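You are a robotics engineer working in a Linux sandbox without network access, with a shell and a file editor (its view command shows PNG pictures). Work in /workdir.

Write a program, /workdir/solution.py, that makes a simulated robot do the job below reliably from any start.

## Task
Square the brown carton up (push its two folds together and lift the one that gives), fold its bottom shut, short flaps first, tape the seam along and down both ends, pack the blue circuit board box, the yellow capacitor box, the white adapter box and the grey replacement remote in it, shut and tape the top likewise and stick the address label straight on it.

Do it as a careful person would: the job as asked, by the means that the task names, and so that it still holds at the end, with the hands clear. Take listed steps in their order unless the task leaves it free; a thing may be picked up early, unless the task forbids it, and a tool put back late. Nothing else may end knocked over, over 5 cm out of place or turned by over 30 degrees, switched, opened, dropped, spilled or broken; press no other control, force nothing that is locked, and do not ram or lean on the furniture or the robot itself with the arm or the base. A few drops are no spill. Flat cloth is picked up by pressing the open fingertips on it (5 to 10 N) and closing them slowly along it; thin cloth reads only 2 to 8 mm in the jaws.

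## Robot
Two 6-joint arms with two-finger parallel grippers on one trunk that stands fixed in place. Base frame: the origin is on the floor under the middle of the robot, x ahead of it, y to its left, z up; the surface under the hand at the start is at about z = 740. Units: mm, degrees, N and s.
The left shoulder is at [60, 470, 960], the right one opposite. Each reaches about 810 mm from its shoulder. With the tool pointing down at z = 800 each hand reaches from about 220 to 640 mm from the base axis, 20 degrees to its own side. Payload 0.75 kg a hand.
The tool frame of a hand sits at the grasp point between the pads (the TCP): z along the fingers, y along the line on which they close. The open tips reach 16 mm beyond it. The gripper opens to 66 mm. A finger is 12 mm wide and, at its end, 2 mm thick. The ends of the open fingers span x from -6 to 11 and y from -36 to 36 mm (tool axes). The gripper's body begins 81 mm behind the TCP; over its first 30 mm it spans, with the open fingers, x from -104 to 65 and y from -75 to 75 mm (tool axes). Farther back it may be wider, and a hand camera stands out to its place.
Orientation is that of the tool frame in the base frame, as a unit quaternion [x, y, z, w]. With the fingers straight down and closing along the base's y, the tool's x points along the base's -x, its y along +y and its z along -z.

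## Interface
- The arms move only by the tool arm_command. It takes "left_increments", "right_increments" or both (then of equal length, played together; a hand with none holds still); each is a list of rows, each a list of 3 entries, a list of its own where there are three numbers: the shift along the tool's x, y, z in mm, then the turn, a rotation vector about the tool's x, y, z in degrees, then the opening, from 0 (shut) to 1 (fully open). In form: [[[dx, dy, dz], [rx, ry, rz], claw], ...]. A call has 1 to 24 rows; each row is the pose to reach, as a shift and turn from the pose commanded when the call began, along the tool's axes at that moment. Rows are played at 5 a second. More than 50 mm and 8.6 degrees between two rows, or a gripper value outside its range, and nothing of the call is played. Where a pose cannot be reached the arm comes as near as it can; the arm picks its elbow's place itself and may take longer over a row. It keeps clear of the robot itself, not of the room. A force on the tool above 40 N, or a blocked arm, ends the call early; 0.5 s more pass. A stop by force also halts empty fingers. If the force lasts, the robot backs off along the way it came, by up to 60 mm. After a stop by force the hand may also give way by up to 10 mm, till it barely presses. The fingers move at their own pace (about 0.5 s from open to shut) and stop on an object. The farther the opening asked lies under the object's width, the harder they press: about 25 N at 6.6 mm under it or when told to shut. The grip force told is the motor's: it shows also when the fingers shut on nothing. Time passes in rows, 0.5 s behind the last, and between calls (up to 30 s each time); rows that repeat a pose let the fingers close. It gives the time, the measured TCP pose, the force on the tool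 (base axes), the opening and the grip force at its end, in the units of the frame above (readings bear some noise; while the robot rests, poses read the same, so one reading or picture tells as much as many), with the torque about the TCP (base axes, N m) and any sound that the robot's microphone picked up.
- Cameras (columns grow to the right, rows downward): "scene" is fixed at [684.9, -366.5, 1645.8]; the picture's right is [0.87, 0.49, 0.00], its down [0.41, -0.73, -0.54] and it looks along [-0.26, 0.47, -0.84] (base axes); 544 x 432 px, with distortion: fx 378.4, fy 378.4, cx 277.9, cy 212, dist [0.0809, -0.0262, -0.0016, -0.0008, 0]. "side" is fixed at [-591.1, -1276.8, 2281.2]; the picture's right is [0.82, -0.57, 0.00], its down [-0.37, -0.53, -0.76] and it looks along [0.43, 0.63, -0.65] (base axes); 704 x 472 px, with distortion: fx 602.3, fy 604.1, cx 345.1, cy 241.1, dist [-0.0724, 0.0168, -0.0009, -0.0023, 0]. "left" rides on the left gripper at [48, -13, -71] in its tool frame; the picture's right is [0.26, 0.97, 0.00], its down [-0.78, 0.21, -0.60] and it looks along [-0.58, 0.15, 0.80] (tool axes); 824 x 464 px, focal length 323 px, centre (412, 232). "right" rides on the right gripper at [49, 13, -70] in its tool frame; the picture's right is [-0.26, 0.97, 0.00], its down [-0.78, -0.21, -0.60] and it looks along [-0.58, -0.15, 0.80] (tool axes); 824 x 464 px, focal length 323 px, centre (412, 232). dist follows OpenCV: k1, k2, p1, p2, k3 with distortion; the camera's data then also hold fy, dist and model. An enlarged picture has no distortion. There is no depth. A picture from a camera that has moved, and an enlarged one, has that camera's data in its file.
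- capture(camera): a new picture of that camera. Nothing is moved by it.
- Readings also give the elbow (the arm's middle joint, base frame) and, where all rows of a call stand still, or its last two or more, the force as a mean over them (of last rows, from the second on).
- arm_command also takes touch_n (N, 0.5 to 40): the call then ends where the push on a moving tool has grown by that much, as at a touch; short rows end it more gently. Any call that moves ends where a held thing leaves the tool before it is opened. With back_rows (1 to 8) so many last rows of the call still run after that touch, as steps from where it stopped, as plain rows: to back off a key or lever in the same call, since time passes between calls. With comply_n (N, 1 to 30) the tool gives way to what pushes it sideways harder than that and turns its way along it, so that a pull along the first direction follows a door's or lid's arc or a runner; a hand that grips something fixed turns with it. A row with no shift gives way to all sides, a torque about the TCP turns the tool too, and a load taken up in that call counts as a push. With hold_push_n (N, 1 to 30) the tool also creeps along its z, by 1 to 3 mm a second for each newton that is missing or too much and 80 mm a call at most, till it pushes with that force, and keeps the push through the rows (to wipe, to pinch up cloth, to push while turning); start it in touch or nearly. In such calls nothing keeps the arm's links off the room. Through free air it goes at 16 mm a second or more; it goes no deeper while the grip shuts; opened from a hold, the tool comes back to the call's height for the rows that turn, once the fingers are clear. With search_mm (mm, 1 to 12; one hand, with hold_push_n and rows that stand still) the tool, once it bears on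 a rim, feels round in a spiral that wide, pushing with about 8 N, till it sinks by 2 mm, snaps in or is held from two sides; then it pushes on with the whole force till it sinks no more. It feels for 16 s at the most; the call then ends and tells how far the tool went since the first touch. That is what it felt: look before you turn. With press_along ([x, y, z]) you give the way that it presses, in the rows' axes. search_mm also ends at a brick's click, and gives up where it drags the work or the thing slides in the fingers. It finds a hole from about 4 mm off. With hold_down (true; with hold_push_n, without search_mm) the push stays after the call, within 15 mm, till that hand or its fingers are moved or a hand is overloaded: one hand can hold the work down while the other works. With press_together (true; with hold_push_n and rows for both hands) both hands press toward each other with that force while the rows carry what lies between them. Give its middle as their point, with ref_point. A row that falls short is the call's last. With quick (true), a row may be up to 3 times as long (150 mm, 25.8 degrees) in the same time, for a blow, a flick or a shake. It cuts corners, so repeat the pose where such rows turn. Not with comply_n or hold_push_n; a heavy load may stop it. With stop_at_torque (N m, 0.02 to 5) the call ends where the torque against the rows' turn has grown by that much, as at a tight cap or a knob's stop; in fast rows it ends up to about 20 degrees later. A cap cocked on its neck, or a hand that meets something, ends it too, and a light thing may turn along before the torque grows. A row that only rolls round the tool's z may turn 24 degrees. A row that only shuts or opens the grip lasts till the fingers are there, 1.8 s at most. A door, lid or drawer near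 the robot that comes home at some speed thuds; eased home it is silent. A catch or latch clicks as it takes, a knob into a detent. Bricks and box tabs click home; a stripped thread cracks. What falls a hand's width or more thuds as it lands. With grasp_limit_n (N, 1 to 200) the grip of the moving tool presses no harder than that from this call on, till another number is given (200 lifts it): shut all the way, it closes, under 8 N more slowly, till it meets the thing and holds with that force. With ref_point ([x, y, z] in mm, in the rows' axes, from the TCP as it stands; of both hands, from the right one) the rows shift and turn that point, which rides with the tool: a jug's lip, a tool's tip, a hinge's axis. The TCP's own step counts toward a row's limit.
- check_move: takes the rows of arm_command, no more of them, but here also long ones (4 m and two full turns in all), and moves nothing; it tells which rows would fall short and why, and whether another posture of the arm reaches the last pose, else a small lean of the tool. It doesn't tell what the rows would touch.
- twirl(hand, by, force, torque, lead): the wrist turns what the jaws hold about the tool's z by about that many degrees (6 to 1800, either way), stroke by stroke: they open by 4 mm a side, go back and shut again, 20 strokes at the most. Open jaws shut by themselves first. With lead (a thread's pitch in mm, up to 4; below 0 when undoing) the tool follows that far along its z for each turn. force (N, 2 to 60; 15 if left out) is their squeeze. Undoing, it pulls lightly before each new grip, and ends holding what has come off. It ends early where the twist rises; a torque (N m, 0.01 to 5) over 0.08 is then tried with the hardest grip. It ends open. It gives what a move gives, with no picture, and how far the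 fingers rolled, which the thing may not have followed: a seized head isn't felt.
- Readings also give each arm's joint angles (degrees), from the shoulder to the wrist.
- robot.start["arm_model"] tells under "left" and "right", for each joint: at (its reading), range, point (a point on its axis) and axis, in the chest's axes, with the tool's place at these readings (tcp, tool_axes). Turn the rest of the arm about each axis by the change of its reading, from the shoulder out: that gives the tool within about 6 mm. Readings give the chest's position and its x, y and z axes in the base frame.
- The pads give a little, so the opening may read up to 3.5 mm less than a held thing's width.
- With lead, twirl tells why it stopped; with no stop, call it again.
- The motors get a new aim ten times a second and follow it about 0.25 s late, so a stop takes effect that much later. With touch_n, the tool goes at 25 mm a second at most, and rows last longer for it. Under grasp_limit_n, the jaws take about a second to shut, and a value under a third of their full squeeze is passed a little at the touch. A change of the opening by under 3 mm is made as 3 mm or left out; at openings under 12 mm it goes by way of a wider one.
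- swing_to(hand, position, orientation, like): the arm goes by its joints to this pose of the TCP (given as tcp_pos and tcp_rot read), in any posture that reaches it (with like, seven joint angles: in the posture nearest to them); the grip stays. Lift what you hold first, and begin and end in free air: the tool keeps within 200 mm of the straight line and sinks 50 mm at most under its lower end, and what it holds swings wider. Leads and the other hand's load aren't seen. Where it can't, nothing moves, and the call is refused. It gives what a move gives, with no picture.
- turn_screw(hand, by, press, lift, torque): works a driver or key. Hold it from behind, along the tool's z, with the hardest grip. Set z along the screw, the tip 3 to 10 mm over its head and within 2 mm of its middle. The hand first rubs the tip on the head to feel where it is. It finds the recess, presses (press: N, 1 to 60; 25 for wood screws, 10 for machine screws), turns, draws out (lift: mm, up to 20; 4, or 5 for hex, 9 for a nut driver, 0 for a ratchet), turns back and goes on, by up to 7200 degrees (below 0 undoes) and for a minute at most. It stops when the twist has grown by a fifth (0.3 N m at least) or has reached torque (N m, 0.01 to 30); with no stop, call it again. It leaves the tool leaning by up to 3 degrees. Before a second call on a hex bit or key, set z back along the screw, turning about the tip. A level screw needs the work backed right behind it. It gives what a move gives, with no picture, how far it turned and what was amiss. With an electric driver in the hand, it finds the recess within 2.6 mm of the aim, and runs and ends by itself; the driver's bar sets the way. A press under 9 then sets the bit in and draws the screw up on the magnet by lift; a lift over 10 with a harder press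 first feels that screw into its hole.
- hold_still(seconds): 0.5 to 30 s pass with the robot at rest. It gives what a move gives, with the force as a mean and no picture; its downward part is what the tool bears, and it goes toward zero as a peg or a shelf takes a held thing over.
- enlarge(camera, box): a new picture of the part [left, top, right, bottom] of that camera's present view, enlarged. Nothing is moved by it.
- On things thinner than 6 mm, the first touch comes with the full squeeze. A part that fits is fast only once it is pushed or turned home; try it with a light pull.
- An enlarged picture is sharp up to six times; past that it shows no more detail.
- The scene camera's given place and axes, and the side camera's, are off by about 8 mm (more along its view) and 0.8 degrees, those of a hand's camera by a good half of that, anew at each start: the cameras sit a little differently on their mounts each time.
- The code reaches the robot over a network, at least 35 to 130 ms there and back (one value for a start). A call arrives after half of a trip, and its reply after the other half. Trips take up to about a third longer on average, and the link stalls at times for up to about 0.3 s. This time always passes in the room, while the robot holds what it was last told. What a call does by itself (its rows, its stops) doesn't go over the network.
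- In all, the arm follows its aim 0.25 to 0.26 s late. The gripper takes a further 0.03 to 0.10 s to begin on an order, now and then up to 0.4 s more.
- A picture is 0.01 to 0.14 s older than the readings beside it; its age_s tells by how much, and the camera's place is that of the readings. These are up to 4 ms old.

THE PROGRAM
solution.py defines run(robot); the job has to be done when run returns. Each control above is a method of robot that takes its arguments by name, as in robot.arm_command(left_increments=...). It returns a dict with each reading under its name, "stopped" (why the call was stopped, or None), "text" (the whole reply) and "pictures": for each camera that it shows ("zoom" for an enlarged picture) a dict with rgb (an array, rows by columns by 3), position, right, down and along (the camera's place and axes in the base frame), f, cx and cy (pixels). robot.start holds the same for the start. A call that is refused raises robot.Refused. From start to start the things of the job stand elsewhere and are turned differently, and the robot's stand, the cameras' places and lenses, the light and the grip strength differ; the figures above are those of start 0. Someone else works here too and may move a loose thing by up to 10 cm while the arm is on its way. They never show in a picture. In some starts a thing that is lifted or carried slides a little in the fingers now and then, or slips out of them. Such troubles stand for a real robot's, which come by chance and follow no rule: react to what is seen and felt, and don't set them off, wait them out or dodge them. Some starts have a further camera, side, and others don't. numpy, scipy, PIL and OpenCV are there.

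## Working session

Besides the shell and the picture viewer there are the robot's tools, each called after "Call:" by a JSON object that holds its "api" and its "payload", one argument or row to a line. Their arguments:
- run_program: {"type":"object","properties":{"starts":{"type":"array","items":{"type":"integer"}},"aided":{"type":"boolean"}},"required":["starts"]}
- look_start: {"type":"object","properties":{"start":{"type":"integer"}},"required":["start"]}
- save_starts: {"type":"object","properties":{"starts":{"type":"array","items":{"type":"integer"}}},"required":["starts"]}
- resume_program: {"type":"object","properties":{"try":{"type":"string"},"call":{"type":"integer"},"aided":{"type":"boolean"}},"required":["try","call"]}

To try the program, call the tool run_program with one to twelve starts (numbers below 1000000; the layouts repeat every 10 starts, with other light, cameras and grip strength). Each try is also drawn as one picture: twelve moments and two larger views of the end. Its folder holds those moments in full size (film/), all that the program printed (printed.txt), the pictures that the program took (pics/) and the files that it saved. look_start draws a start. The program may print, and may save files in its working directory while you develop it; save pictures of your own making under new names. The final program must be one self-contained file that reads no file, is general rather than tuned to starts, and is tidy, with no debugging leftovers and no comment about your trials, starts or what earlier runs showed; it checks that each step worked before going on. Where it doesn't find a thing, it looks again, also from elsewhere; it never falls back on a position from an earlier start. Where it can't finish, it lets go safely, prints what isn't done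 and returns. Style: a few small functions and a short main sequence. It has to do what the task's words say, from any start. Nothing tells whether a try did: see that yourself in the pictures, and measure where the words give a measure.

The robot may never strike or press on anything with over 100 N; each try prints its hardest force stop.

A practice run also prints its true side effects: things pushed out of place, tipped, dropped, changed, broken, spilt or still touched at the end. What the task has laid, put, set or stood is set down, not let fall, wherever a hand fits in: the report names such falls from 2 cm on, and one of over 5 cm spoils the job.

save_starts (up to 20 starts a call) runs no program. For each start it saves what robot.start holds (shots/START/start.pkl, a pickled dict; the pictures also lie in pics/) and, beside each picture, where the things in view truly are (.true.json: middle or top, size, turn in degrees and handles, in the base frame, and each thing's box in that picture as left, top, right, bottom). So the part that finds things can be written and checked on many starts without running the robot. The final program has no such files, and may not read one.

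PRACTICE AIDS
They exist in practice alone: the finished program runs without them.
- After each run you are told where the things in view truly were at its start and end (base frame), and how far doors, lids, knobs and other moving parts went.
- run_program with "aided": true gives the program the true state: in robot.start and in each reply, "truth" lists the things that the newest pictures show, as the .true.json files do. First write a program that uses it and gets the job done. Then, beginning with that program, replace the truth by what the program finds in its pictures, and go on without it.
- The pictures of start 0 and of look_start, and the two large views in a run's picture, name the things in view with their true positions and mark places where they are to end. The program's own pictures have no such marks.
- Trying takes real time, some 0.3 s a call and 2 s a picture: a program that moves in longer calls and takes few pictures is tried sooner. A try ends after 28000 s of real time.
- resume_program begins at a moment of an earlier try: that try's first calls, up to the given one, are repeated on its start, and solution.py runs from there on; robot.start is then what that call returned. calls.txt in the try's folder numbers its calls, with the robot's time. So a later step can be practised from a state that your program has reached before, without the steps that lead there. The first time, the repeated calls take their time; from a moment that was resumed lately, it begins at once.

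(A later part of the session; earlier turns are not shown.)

View /tmp/m.png

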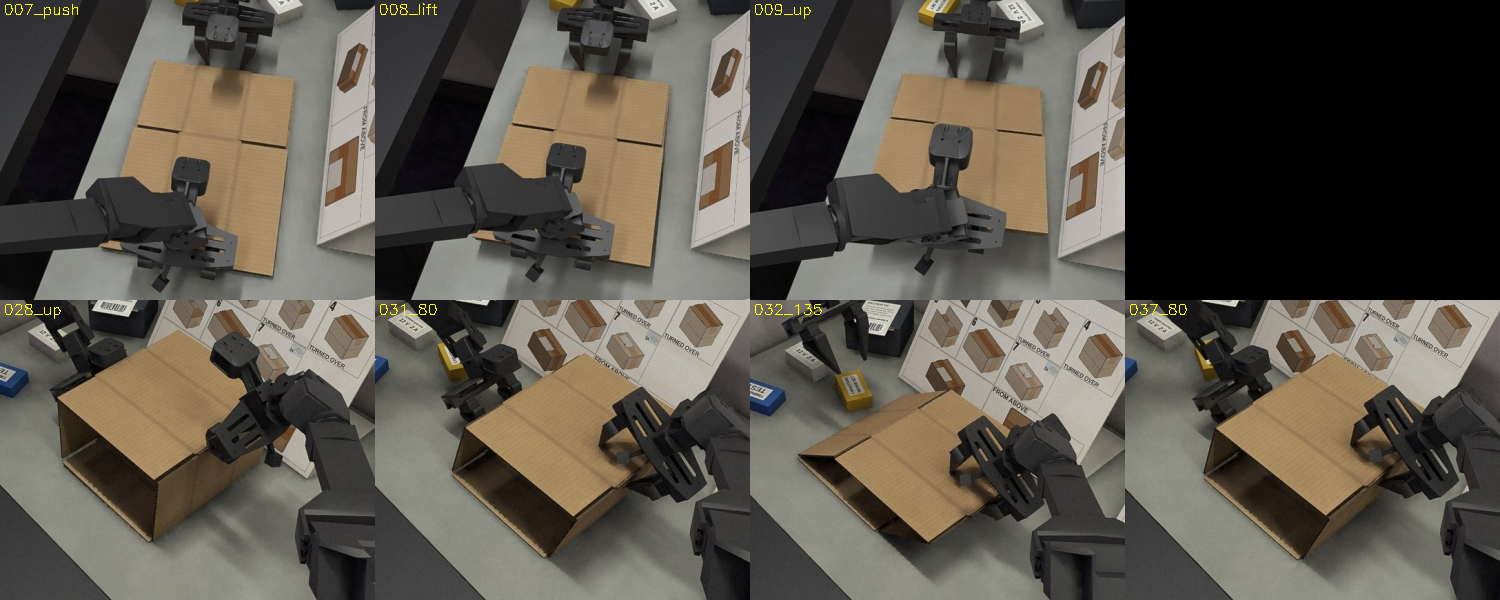

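```bash
cd /workdir/dev && wc -l src/*.py *.py && cat src/1_base.py
```

```text
   274 src/1_base.py
   133 src/2_see.py
   146 src/3_find.py
   142 src/4_gun.py
   300 src/5_carton.py
     9 ana1.py
    23 ana2.py
    46 ba.py
    23 ba2.py
    20 ba3.py
    28 c1.py
    53 cal.py
    26 cal2.py
    20 cal3.py
    12 cal4.py
    35 cal5.py
     9 crop.py
    72 dbg.py
    29 des.py
    44 dry.py
    34 dry2.py
    10 e1.py
    15 e10.py
    21 e11.py
    17 e12.py
    14 e13.py
    19 e2.py
    21 e3.py
    18 e4.py
    14 e5.py
     2 e6.py
    21 e7.py
    26 e8.py
    19 e9.py
    12 fakes.py
    18 g1.py
    29 g2.py
    17 g3.py
    19 g4.py
    24 lay.py
   167 lib.py
   141 lib1.py
    21 mk.py
    10 mk2.py
    10 mont.py
    17 off.py
    24 s1.py
    20 s2.py
    13 sh.py
   253 steps.py
    16 vis.py
    23 x1.py
    12 x2.py
    11 zm.py
  2552 total
"""Squares up a flat carton, shuts and tapes its bottom, packs it, shuts and tapes its top and labels it.

Units are mm, degrees, N and s; poses are in the base frame. The arms and cameras are first calibrated
against each other. Every later step finds its work in fresh pictures and is checked before the next.
"""
import itertools
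from collections import namedtuple

import cv2
import numpy as np
from numpy.linalg import norm
from scipy.optimize import least_squares
from scipy.spatial.transform import Rotation

X, Y, Z = np.eye(3)
TABLE = 740


class Trouble(Exception):
    """A step has failed."""


# ---------------------------------------------------------------- geometry

def vec(*values):
    return np.array(values if len(values) > 1 else values[0], float)


def unit(v):
    return v / norm(v)


def sin(angle):
    return np.sin(np.radians(angle))


def cos(angle):
    return np.cos(np.radians(angle))


def turn(rotvec):
    return Rotation.from_rotvec(rotvec, degrees=True).as_matrix()


def rotvec(R):
    return Rotation.from_matrix(R).as_rotvec(degrees=True)


def heading(azimuth):
    return vec(cos(azimuth), sin(azimuth), 0)


def azimuth(v):
    return np.degrees(np.arctan2(v[1], v[0]))


def frame(z, x):
    """Axes with the given z, and x as near as can be to the given one."""
    y = unit(np.cross(z, x))
    return np.column_stack([np.cross(y, unit(z)), y, unit(z)])


def leaning(toward, angle):
    """Tool axes with the fingers down and leaning toward a level direction; the jaws close across it."""
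    return frame(toward * sin(angle) - Z * cos(angle), -toward * cos(angle) - Z * sin(angle))


# ---------------------------------------------------------------- arms

SHOULDER = {'left': vec(60, 470, 960), 'right': vec(60, -470, 960)}
MIRROR = {'left': vec(-1, 1, 1, -1, 1, -1), 'right': np.ones(6)}
UPPER_ARM, FOREARM, HAND, TIP = vec(60, 0, 300), 300, 200, 16
LOWEST, HIGHEST = vec(-175, -104, 2, -175, 0, -175), vec(175, 70, 178, 175, 126, 175)
STIFFNESS = vec(2.7, 4.6, 4.0, 1.3, 4.0, 0.25)    # N m per degree
JAWS = 66

Way = namedtuple('Way', 'p R claw push', defaults=(None,) * 4)    # what is None stays as it is


def forward(side, q):
    """The joints' places and axes, and the tool's place and axes, at joint angles q."""
    places, axes, p, R = [], [], SHOULDER[side], np.eye(3)
    links = (0 * Z, UPPER_ARM, 0 * Z, FOREARM * Z, 0 * Z, HAND * Z)
    for angle, axis, link in zip(q, vec(Z, Y, Y, Z, Y, Z) * MIRROR[side][:, None], links):
        places.append(p)
        axes.append(R @ axis)
        R = R @ turn(axis * angle)
        p = p + R @ link
    return vec(places), vec(axes), p, R


def inverse(side, p, R):
    """Joint angles, elbow up and wrist bent forward, for a pose of the tool; the arm stretches if it is too far."""
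    def corner(a, b, opposite):
        return np.degrees(np.arccos(np.clip((a * a + b * b - opposite ** 2) / (2 * a * b), -1, 1)))
    wrist, upper, bent = p - R[:, 2] * HAND - SHOULDER[side], norm(UPPER_ARM), azimuth(UPPER_ARM[[2, 0]])
    q1 = azimuth(wrist)
    q2 = azimuth((wrist[2], norm(wrist[:2]))) - corner(upper, norm(wrist), FOREARM) - bent
    q3 = 180 - corner(upper, FOREARM, norm(wrist)) + bent
    M = (turn(Z * q1) @ turn(Y * (q2 + q3))).T @ R
    return vec(q1, q2, q3, azimuth(M[:, 2]), azimuth((M[2, 2], norm(M[2, :2]))), azimuth(M[2] * (-1, 1, 1))) * MIRROR[side]


def true_pose(side, q, fault):
    """Where the tool is when the motors read q; fault holds the joints' offsets and the shoulder's shift and tilt."""
    p, R = forward(side, q + fault[:6])[2:]
    tilt = turn([*fault[9:11], 0])
    return SHOULDER[side] + fault[6:9] + tilt @ (p - SHOULDER[side]), tilt @ R


class Arm:
    """What one arm has been asked to do, and the order that makes its soft joints do that."""

    def __init__(self, side):
        self.side, self.fault, self.claw = side, np.zeros(17), 1
        self.weight, self.lever, self.adrift = 0, np.zeros(3), False

    def restart(self, q, sent):
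        self.q, self.sent, self.push = q, sent, np.zeros(3)
        self.p, self.R = true_pose(self.side, q, self.fault)
        self.sense, self.trim = np.zeros(6), np.zeros(6)

    def joints(self, p, R):
        back, base = turn([*self.fault[9:11], 0]).T, SHOULDER[self.side]
        return inverse(self.side, base + back @ (p - base - self.fault[6:9]), back @ R) - self.fault[:6]

    def order(self, p, R, claw, push):
        """The pose to command so that the tool gets to p, R and pushes there, given sag and friction."""
        q = self.joints(p, R)
        if np.abs(q - self.q).max() > 60 or (q < LOWEST - 8).any() or (q > HIGHEST + 8).any():
            raise Trouble(f'the {self.side} hand cannot reach {p.round()}')
        self.sense = np.clip(self.sense + (q - self.q) / 0.15, -1, 1)
        self.p, self.R, self.q, self.claw, self.push = p, R, q, claw, push
        places, axes, tool, _ = forward(self.side, q)
        spans = np.diff([*places[[1, 2, 4]], tool], axis=0) @ heading(azimuth(places[4] - places[0])) / 300
        sag = vec(0, 0.15 + spans @ (0.98, 0.7, 0.38), 0.28, 0, 0, 0)
        friction = vec(0.16, max(0.4, 0.6 + spans @ (0.36, 0.29, 0)), 0.42, 0.17, 0.24, 0.17)
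        moments = np.cross(tool + R @ self.lever - places, push) + np.cross(tool - places, Z * self.weight)
        aim = q - sag + 0.9 * friction * self.sense + self.trim + (moments * axes).sum(1) / 1000 / STIFFNESS
        return (*forward(self.side, np.clip(aim, LOWEST + 1, HIGHEST - 1))[2:], claw)


def between(start, end, k):
    return start[0] + (end[0] - start[0]) * k, start[1] @ turn(rotvec(start[1].T @ end[1]) * k)


def steps_needed(start, end, shift, angle):
    return int(max(norm(end[0] - start[0]) / shift, norm(rotvec(start[1].T @ end[1])) / angle)) + 1


class Bot:
    """Moves the hands by true poses and takes calibrated pictures."""

    def __init__(self, robot):
        self.robot, self.reply, self.scene_fault = robot, robot.start, np.zeros(6)
        self.arm = {side: Arm(side) for side in SHOULDER}
        self.restart()
        self.lens = {name: View(robot.start['pictures'][name]) for name in ('scene', *SHOULDER)}
        for side, arm in self.arm.items():
            self.lens[side] = self.lens[side].seen_from(*arm.sent)

    def restart(self):
        for side, arm in self.arm.items():
            R = Rotation.from_quat(self.reply[side + '_tcp_rot']).as_matrix()
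            arm.restart(self.angles(side), (vec(self.reply[side + '_tcp_pos']), R))

    def angles(self, side):
        return np.delete(self.reply[side + '_joint angles'], 2)

    def pose(self, side):
        return true_pose(side, self.angles(side), self.arm[side].fault)

    def width(self, side):
        return self.reply[side + '_width']

    def move(self, ways, step=30, swing=6):
        """Lead each hand through its list of ways, in step with the other; False if a force stopped them."""
        arms = [self.arm[side] for side in ways]
        rows = [[arm.sent for arm in arms]]
        for leg in zip(*ways.values()):
            starts = [Way(arm.p, arm.R, arm.claw, arm.push) for arm in arms]
            idle = [start if way.p is None else start._replace(push=0 * Z) for start, way in zip(starts, leg)]
            ends = [Way(*(old if new is None else new for old, new in zip(*pair))) for pair in zip(idle, leg)]
            count = max(max(steps_needed(a, b, step, swing), int(norm(b.push - a.push) / 4)) for a, b in zip(starts, ends))
            for k in np.arange(1, count + 1) / count:
                last = rows[-1]
                orders = [arm.order(*between(a, b, k), b.claw, a.push + (b.push - a.push) * k)
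                          for arm, a, b in zip(arms, starts, ends)]
                parts = max(steps_needed(a, b, 49, 8.5) for a, b in zip(last, orders))
                rows += [[(*between(a, b, (i + 1) / parts), b[2]) for a, b in zip(last, orders)] for i in range(parts)]
        return all(self.play(arms, rows[i:i + 24]) for i in range(1, len(rows), 24))

    def play(self, arms, rows):
        increments = {}
        for arm, poses in zip(arms, zip(*rows)):
            (p0, R0), arm.sent = arm.sent, poses[-1][:2]
            increments[arm.side + '_increments'] = [
                [((p - p0) @ R0).tolist(), rotvec(R0.T @ R).tolist(), float(claw)] for p, R, claw in poses]
        self.reply = self.robot.arm_command(**increments)
        for arm in arms:
            arm.adrift |= arm.side + ' hand out of reach' in self.reply['text']
        if self.reply['stopped']:
            self.restart()
        return not self.reply['stopped']

    def go(self, side, *ways, **pace):
        return self.move({side: ways}, **pace)

    def both(self, *pairs, **pace):
        return self.move(dict(zip(SHOULDER, zip(*pairs))), **pace)

    def shift(self, side, *shifts, **pace):
        return self.go(side, *[Way(self.arm[side].p + shift) for shift in shifts], **pace)

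    def settle(self, *sides):
        """In free air, take out what the model of sag and friction has missed."""
        for side in sides * 2:
            arm = self.arm[side]
            if norm(self.pose(side)[0] - arm.p) > 1.5:
                miss = arm.q - self.angles(side)
                clear = np.abs(miss) > 0.1
                arm.trim = np.clip(arm.trim + clear * miss * np.where(miss * arm.sense > 0, 1, 0.3), -2, 2)
                arm.sense = np.where(clear, np.sign(miss), arm.sense)
                self.go(side, Way())

    def travel(self, side, way, height=1030):
        """Up to a safe height, over by the joints, and down to the way."""
        def raised(p, R):
            p = vec(p[0], p[1], max(p[2], height))
            wrist = p - R[:, 2] * HAND - SHOULDER[side]
            return p - heading(azimuth(wrist)) * max(0, norm(wrist[:2]) - np.sqrt(565 ** 2 - wrist[2] ** 2)), R
        arm = self.arm[side]
        q0, q1 = arm.joints(*raised(arm.p, arm.R)), arm.joints(*raised(way.p, way.R))
        shares = np.linspace(0, 1, int(np.abs(q1 - q0).max() / 5) + 2)
        over = [Way(*raised(*true_pose(side, q0 + (q1 - q0) * k, arm.fault))) for k in shares]
        arm.trim = np.zeros(6)
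        self.go(side, *over, Way(claw=way.claw), step=40, swing=8)
        if arm.adrift:
            self.reply = self.robot.swing_to(hand=side, position=arm.sent[0].tolist(), like=np.insert(arm.q, 2, 0).tolist(),
                                             orientation=Rotation.from_matrix(arm.sent[1]).as_quat().tolist())
            arm.adrift = False
        return self.go(side, way, step=40, swing=8)

    def wait(self, seconds):
        for _ in range(seconds // 15):
            self.reply = self.robot.hold_still(seconds=15)

    def level(self, height):
        """The calibration leaves all heights open by a common amount; take that much off them."""
        self.scene_fault[2] -= height
        for arm in self.arm.values():
            arm.fault[8] -= height
            arm.p = arm.p - Z * height

    def camera(self, name):
        """Where a camera is told to be and where it truly is, both as a frame that its lens is fixed in."""
        if name == 'scene':
            told = self.lens[name].place
            return (told, np.eye(3)), (told + self.scene_fault[:3], turn(self.scene_fault[3:]))
        (p, R), fault = self.pose(name), self.arm[name].fault
        return forward(name, self.angles(name))[2:], (p + R @ fault[11:14], R @ turn(fault[14:]))

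    def look(self, name, middle, radius):
        """An enlarged view of a ball in space, or None if that camera does not see its middle."""
        told, true = self.camera(name)
        lens = self.lens[name] if name == 'scene' else self.lens[name].moved_to(*true)
        size = vec(lens.rgb.shape[1::-1])
        spot, depth = lens.project(middle), lens.depth(middle)
        if depth < 30 or (spot < 0).any() or (spot > size).any():
            return None
        half = np.clip(lens.f * radius / depth, size[0] / 12, size / 2)
        spot = np.clip(spot, half, size - half)
        box = [int(v) for v in (*(spot - half), *(spot + half))]
        return View(self.robot.enlarge(camera=name, box=box)['pictures']['zoom']).seen_from(*told).moved_to(*true)
```

```bash
cd /workdir/dev && cat src/5_carton.py
```

```text
# ---------------------------------------------------------------- squaring the carton

OPEN, SHUT, SPLAYED = (0,) * 4, (90,) * 4, (-30, -30, -45, -45)
FLAT_PLACE, WORK_PLACE, PACK_PLACE = vec(440, 130, 90), vec(413, -48, -25), vec(400, 70, -18)    # x, y and heading
ON_LEGS, UPRIGHT = TABLE + 177, TABLE + 102                                                      # heights of the rim


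def tips(point, R, claw=None, push=None):
    return Way(point - R[:, 2] * TIP, R, claw, push)


def lifted(way, height):
    return Way(way.p + Z * height, way.R, way.claw)


def see_lying(bot, shear, doubt, level=False):
    """The middle of the wall that the carton lies on, the direction of its left fold, and how far it is opened."""
    def shape(v):
        C = turn(Z * (v[3] - 180)) @ turn(X * 90)
        return carton_shape(v[:3] + C @ heading(v[4]) * 75 + Z * 2.5, C, v[4], OPEN, OPEN)
    for _ in tries('the carton is not seen lying on the table', 2):
        views = views_of(bot, vec(440, 80, 790), 280)
        v, quality = cover(views, shape, (440, 130, TABLE, 90, shear), (40, 50, 4 if level else 1, 12, doubt))
        seen('lying', v, quality, views, shape(v))
        if quality > 0.6:
            if level:
                bot.level(v[2] - TABLE)
            return vec(v[0], v[1], TABLE), heading(v[3]), v[4]
        rest(bot)


def drag(bot, start, end, lean):
    """Slide the carton under the left fingertips; start and end are their place and the heading they lean toward."""
    first, last = (tips(point, leaning(heading(angle), lean), 1, -Z * 12) for point, angle in (start, end))
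    bot.travel('left', lifted(first, 20))
    bot.settle('left')
    bot.go('left', first, step=6)
    bot.go('left', Way((first.p + last.p) / 2, push=last.push), last, step=15, swing=3)
    bot.go('left', lifted(last, 5), lifted(last, 60))
    rest(bot)


def lay_out_flat(bot):
    for k in tries('the flat carton does not slide', 4):
        c, u, _ = see_lying(bot, 2, 0.5, level=k == 0)
        if norm(c[:2] - FLAT_PLACE[:2]) < 20 and abs(azimuth(u) - FLAT_PLACE[2]) < 6:
            return c, u
        drag(bot, (c + Z * 8, azimuth(-u)), (vec(*FLAT_PLACE[:2], TABLE + 8), FLAT_PLACE[2] - 180), 10)


def fold_stop(c, u, lean, back, push):
    """The left fingertips on the table, their edges against the left fold."""
    R = leaning(-u, lean)
    return tips(c + u * (110 + back) + Z * 12 * sin(lean) + R[:, 0] * 6, R, 0.8, push)


def open_carton(bot):
    """Push the two folds together and lift the right one, which gives."""
    def lifter(point, lean, push):
        R = leaning(u, lean)
        return tips(point + R[:, 0] * 6, R, 0.8, push)

    for _ in tries('the flat carton does not open', 4):
        c, u = lay_out_flat(bot)
        fold = c - u * 260 + Z
        left, right = fold_stop(c, u, 15, 12, -Z * 4), lifter(fold - u * 12, 6, -Z * 4)
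        bot.travel('left', lifted(left, 20))
        bot.travel('right', lifted(right, 20))
        bot.settle('left', 'right')
        bot.both((left, right), (fold_stop(c, u, 15, 0, -u * 20 - Z * 3), lifter(fold, 6, u * 20 - Z * 2)), step=4)
        probe('push')
        bot.go('right', lifter(fold + Z * 45 + u * 5, 6, u * 20), step=5)
        probe('lift')
        arc = [(fold_stop(c, u, np.interp(a, (20, 75), (15, 38)), 0, -u * force - Z * 3),
                lifter(c - u * (110 + 150 * cos(a)) + Z * (150 * sin(a) - 7), 0.45 * a - 2, u * force))
               for a in range(21, 88, 3) for force in [np.interp(a, (20, 45), (12, 4))]]
        bot.both(*arc)
        probe('up')
        bot.go('right', *[lifted(way, 0) for _, way in arc[:3:-1]])
        left, right = bot.arm['left'].p, bot.arm['right'].p
        bot.both((Way(left + u * 15 + Z * 10), Way(right - u * 40)), (Way(left + u * 30 + Z * 150), Way(right - u * 90 + Z * 120)))
        rest(bot)
        if see_lying(bot, 30, 20)[2] > 15:
            return


def fork(c, u, shear, push=0, back=0):
    """The open right jaws astride the raised fold: one finger on the wall below it, one on the wall on top."""
    z, up = u * cos(55) - Z * sin(55), u * sin(55) + Z * cos(55)
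    fold, slope = c - u * (112 + 150 * cos(shear)) + Z * (2 + 150 * sin(shear)), max(shear, 55)
    lower = fold + (u * cos(slope) - Z * sin(slope)) * np.interp(shear, (55, 80), (22, 36)) / sin(max(shear, 90))
    return tips(lower + up * JAWS / 2 - z * back, frame(z, np.cross(up, z)), 1, -Z * push)


def square_carton(bot):
    """The walls spring back, so they are held well past square until they stay square."""
    for _ in tries('the carton does not stay square', 5):
        c, u, shear = see_lying(bot, 60, 25)
        if shear > 86:
            return c, u, shear
        bot.travel('right', fork(c, u, shear, back=70))
        bot.travel('left', lifted(fold_stop(c, u, np.interp(shear, (30, 70), (30, 40)), 12, None), 30))
        bot.settle('left', 'right')
        slide = -u * max(0, c[1] - 40)
        path = [(fold_stop(c + slide * k, u, np.interp(a, (30, 70), (30, 40)), 1, -Z * 2),
                 fork(c + slide * k, u, a, np.interp(a, (70, 80), (0, 10))))
                for k in np.linspace(0, 1, 20) for a in [shear + (max(80, shear) - shear) * k]]
        bot.both((fold_stop(c, u, np.interp(shear, (30, 70), (30, 40)), 10, -Z * 3), Way(path[0][1].p - u * 20)), path[0], step=8)
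        bot.both(*path)
        probe('80')
        bot.shift('left', u * 20 + Z * 5, u * 130 + Z * 150)
        bot.go('right', *[fork(c + slide, u, a, 10) for a in range(85, 136, 3)])
        probe('135')
        bot.wait(60)
        bot.go('right', *[fork(c + slide, u, a) for a in range(130, 79, -5)], fork(c + slide, u, 80, back=60))
        rest(bot)


class Box:
    """The standing carton: x runs to its far end, y to its left side, and heights count from the rim."""

    def __init__(self, place, rim):
        self.place, self.rim, self.axes = place, rim, turn(Z * place[2])
        self.x, self.y = self.axes.T[:2]

    def at(self, x, y, z):
        return vec(*self.place[:2], self.rim) + self.axes @ (x, y, z)

    def poke(self, x, y, z, toward, lean, claw=0, push=None):
        return tips(self.at(x, y, z), leaning(heading(self.place[2] + toward), lean), claw, push)

    def flap(self, k, angle, radius, off, aside=0):
        """A point off the outer face of a flap, and the direction from there into the flap."""
        out = (X, -X, Y, -Y)[k]
        along, face = Z * cos(angle) - out * sin(angle), out * cos(angle) + Z * sin(angle)
        point = (out * 110 if k < 2 else out * 75 + Z * 4) + along * radius + face * off + np.cross(Z, out) * aside
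        return point, -self.axes @ face


def see_box(bot, place, rim, flaps, doubt=15):
    """The standing carton, with the angles of its upper flaps."""
    def shape(v):
        return carton_shape(vec(v[0], v[1], rim - HEIGHT / 2), turn(Z * v[2]), v[3], v[4:], OPEN if rim == ON_LEGS else SHUT)
    for _ in tries('the carton is not seen standing', 2):
        views = views_of(bot, vec(*place[:2], rim - 30), 240)
        v, quality = cover(views, shape, (*place, 90, *flaps), (30, 30, 10, 3, *[doubt] * 4))
        seen('box', v, quality, views, shape(v))
        if quality > 0.6:
            box = Box(v[:3], rim)
            box.flaps = v[4:]
            return box
        rest(bot)


def stand_up(bot):
    """Pinch the upper bottom flap and tip the carton onto its top flaps."""
    def holding(angle, height=0, back=0):
        k = angle / 90
        C = turn(Z * (start[2] + (WORK_PLACE[2] - start[2]) * k)) @ turn(X * (90 - angle))
        middle = vec(*(start + (WORK_PLACE - start) * k)[:2], TABLE + 77 * cos(angle) + 127 * sin(angle) + height)
        return Way(middle + C @ (heading(shear) * 76 + (-55, 0, 98) - pinch[:, 2] * back), C @ pinch)

    pinch = frame(X * sin(35) - Z * cos(35), -X)
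    for _ in tries('the carton cannot be pinched'):
        c, u, shear = square_carton(bot)
        start = vec(*(c - u * 75 * cos(shear))[:2], azimuth(-u))
        bot.travel('left', holding(0, 20, 80)._replace(claw=1))
        bot.settle('left')
        bot.go('left', holding(0, 0, 60), holding(0), Way(claw=0), Way(), Way(), Way(), step=15)
        probe('pinch')
        if bot.width('left') > 0.8:
            break
        bot.go('left', Way(claw=1), Way(), holding(0, 20, 80))
    bot.go('left', *[holding(angle, 8) for angle in range(10, 91, 10)])
    probe('hang')
    bot.go('left', holding(90, -2), Way(claw=0.8), Way(), Way(), step=4)
    bot.go('left', holding(90, 20, 80))
    rest(bot)


# ---------------------------------------------------------------- flaps

def splay(bot, box, flaps, hands, to):
    """Bend two facing flaps outward, out of the hands' way; hands are each one's lean, its heading and its roll."""
    def at(angle, force=0, height=0):
        ways = []
        for k, (lean, toward, roll) in zip(flaps, hands):
            point, inward = box.flap(k, -angle, 52, np.interp(angle, (0, 60), (-16, -5)))
            R = box.axes @ frame(leaning(heading(toward), lean)[:, 2], heading(roll))
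            ways.append(tips(box.at(*point) + Z * height, R, 0, -inward * force))
        return ways
    start = min(-8, -max(box.flaps[list(flaps)]))
    for side, way in zip(SHOULDER, at(start, 0, 50)):
        bot.travel(side, way, box.rim + 115)
    bot.both(*[at(angle, np.interp(angle, (0, 50), (0, 6))) for angle in np.linspace(start, to, 11)], step=12)
    probe('splay')
    bot.both(at(to * 0.7, 0, 5), at(to * 0.45, 0, 15), at(to * 0.45, 0, 90))


def splay_sides(bot, box):
    splay(bot, box, (2, 3), ((38, -35, -110), (15, 90, 120)), 100)


def splay_ends(bot, box):
    splay(bot, box, (1, 0), ((15, -55, 180), (33, 65, -135)), 70)


def fold_ends(bot, box):
    def at(angle, off=6, height=0, force=0):
        radius, share = np.interp(angle, (-30, 30, 80), (60, 55, 47)), np.clip(angle / 60, 0, 1)
        near, far = (box.flap(k, angle, radius, off, aside * share)[0] + Z * height for k, aside in ((1, 25), (0, 32)))
        return (box.poke(*near, -30 - 25 * share, np.interp(angle, (40, 90), (30, 22)), push=-Z * force),
                box.poke(*far, 105, np.interp(angle, (40, 80), (30, 19)), push=-Z * force))
    start = min(box.flaps[:2]) - 5
    for side, way in zip(SHOULDER, at(start, 30, 50)):
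        bot.travel(side, way, box.rim + 115)
    bot.both(at(start, 30), *[at(angle, force=np.interp(angle, (30, 60), (0, 8))) for angle in np.linspace(start, 130, 16)], step=12)
    probe('ends')
    bot.wait(30)
    bot.both(at(100, 11), at(70, 16), at(45, 21), at(45, 21, 60))
    rest(bot)


def fold_sides(bot, box):
    """The right jaws keep the end flaps down until the left flap is over them; then both sides are pressed shut."""
    def wedge(z, claw):
        return box.poke(0, 5 - 0.3 * z, z, 90, 25, claw)

    def at(k, angle, off=6, height=0, force=0):
        point = box.flap(k, angle, np.interp(angle, (-45, 40, 80), (58, 55, 45)), off)[0] + Z * height
        return box.poke(*point, -65 if k == 2 else 125, np.interp(angle, (-45, 30, 90), (55, 50, 45)), push=-Z * force)

    left, right = box.flaps[2:] - 5
    bot.travel('left', at(2, left, 30, 30), box.rim + 115)
    bot.travel('right', wedge(60, 0.6), box.rim + 115)
    bot.settle('left', 'right')
    bot.go('right', wedge(12, 0.6), Way(claw=1), Way(), step=10)
    bot.go('right', wedge(-20, 1), step=4)
    probe('wedge')
    bot.go('left', at(2, left, 25), *[at(2, angle) for angle in np.linspace(left, 50, 10)], step=10)
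    probe('l50')
    bot.go('right', Way(claw=0.3), Way(), wedge(90, 0.3), step=15)
    bot.go('left', *[at(2, angle, force=12) for angle in (60, 70, 80, 90)], step=10)
    bot.go('right', Way(bot.arm['right'].p - box.y * 120 + Z * 30, claw=0), at(3, right, 35, 50), at(3, right, 25))
    bot.go('right', *[at(3, angle, force=12 * max(0, sin(angle))) for angle in np.linspace(right, 90, 14)], step=10)
    probe('both')
    bot.wait(30)
    bot.both((at(2, 60, 16), at(3, 60, 16)), (at(2, 30, 40, 70), at(3, 30, 40, 70)))
    rest(bot)


def hold_shut(bot, box):
    """The left fingers press both side flaps down, astride the seam at the near end."""
    bot.travel('left', box.poke(-75, 0, 100, 0, 40, 0.7), box.rim + 115)
    bot.settle('left')
    bot.go('left', box.poke(-75, 0, 60, 0, 40, 0.7), box.poke(-75, 0, 13, 0, 40, 0.7, -Z * 20), step=6)
    probe('straddle')


# ---------------------------------------------------------------- carrying

def clamp(box, z, roll, pitch, gap=0, force=0):
    """Both hands' open fingertips on the long walls, rolled about the line between them."""
    return [tips(box.at(0, side * (78 + gap), z), box.axes @ turn(Y * (roll + 20 * (side < 0))) @ frame(-side * Y, Z)
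                 @ turn(-Y * pitch * np.sign(cos(roll))), 1, -side * box.y * force) for side in (1, -1)]


def close_in(bot, box, z, roll):
    for side, way in zip(SHOULDER, clamp(box, z + 40, roll, 15, 70)):
        bot.travel(side, way)
    bot.both(clamp(box, z, roll, 15, 50), clamp(box, z, roll, 15, 12))
    bot.settle('left', 'right')
    bot.both(clamp(box, z, roll, 15, 0, 12), step=4)


def draw_back(bot, box, z):
    bot.both(clamp(box, z, -180, 15, 15), step=5)
    bot.both(clamp(box, z + 20, -180, 15, 80))
    rest(bot)


def turn_over(bot, box):
    close_in(bot, box, -61, 0)
    bot.both(clamp(box, 4, 0, 15, 0, 12), step=10)
    bot.both(*[clamp(Box(box.place + (WORK_PLACE - box.place) * k, box.rim), 4, -180 * k, 15 * abs(1 - 2 * k), 0, 12)
               for k in np.linspace(0, 1, 13)])
    probe('over')
    box = Box(WORK_PLACE, UPRIGHT)
    bot.both(clamp(box, -20, -180, 15, 0, 12), step=15)
    bot.both(clamp(box, -42, -180, 15, 0, 12), step=4)
    draw_back(bot, box, -40)


def slide(bot, box, place):
    close_in(bot, box, -42, -180)
    box = Box(place, box.rim)
    bot.both(clamp(box, -42, -180, 15, 0, 12), step=8, swing=3)
    draw_back(bot, box, -42)
```

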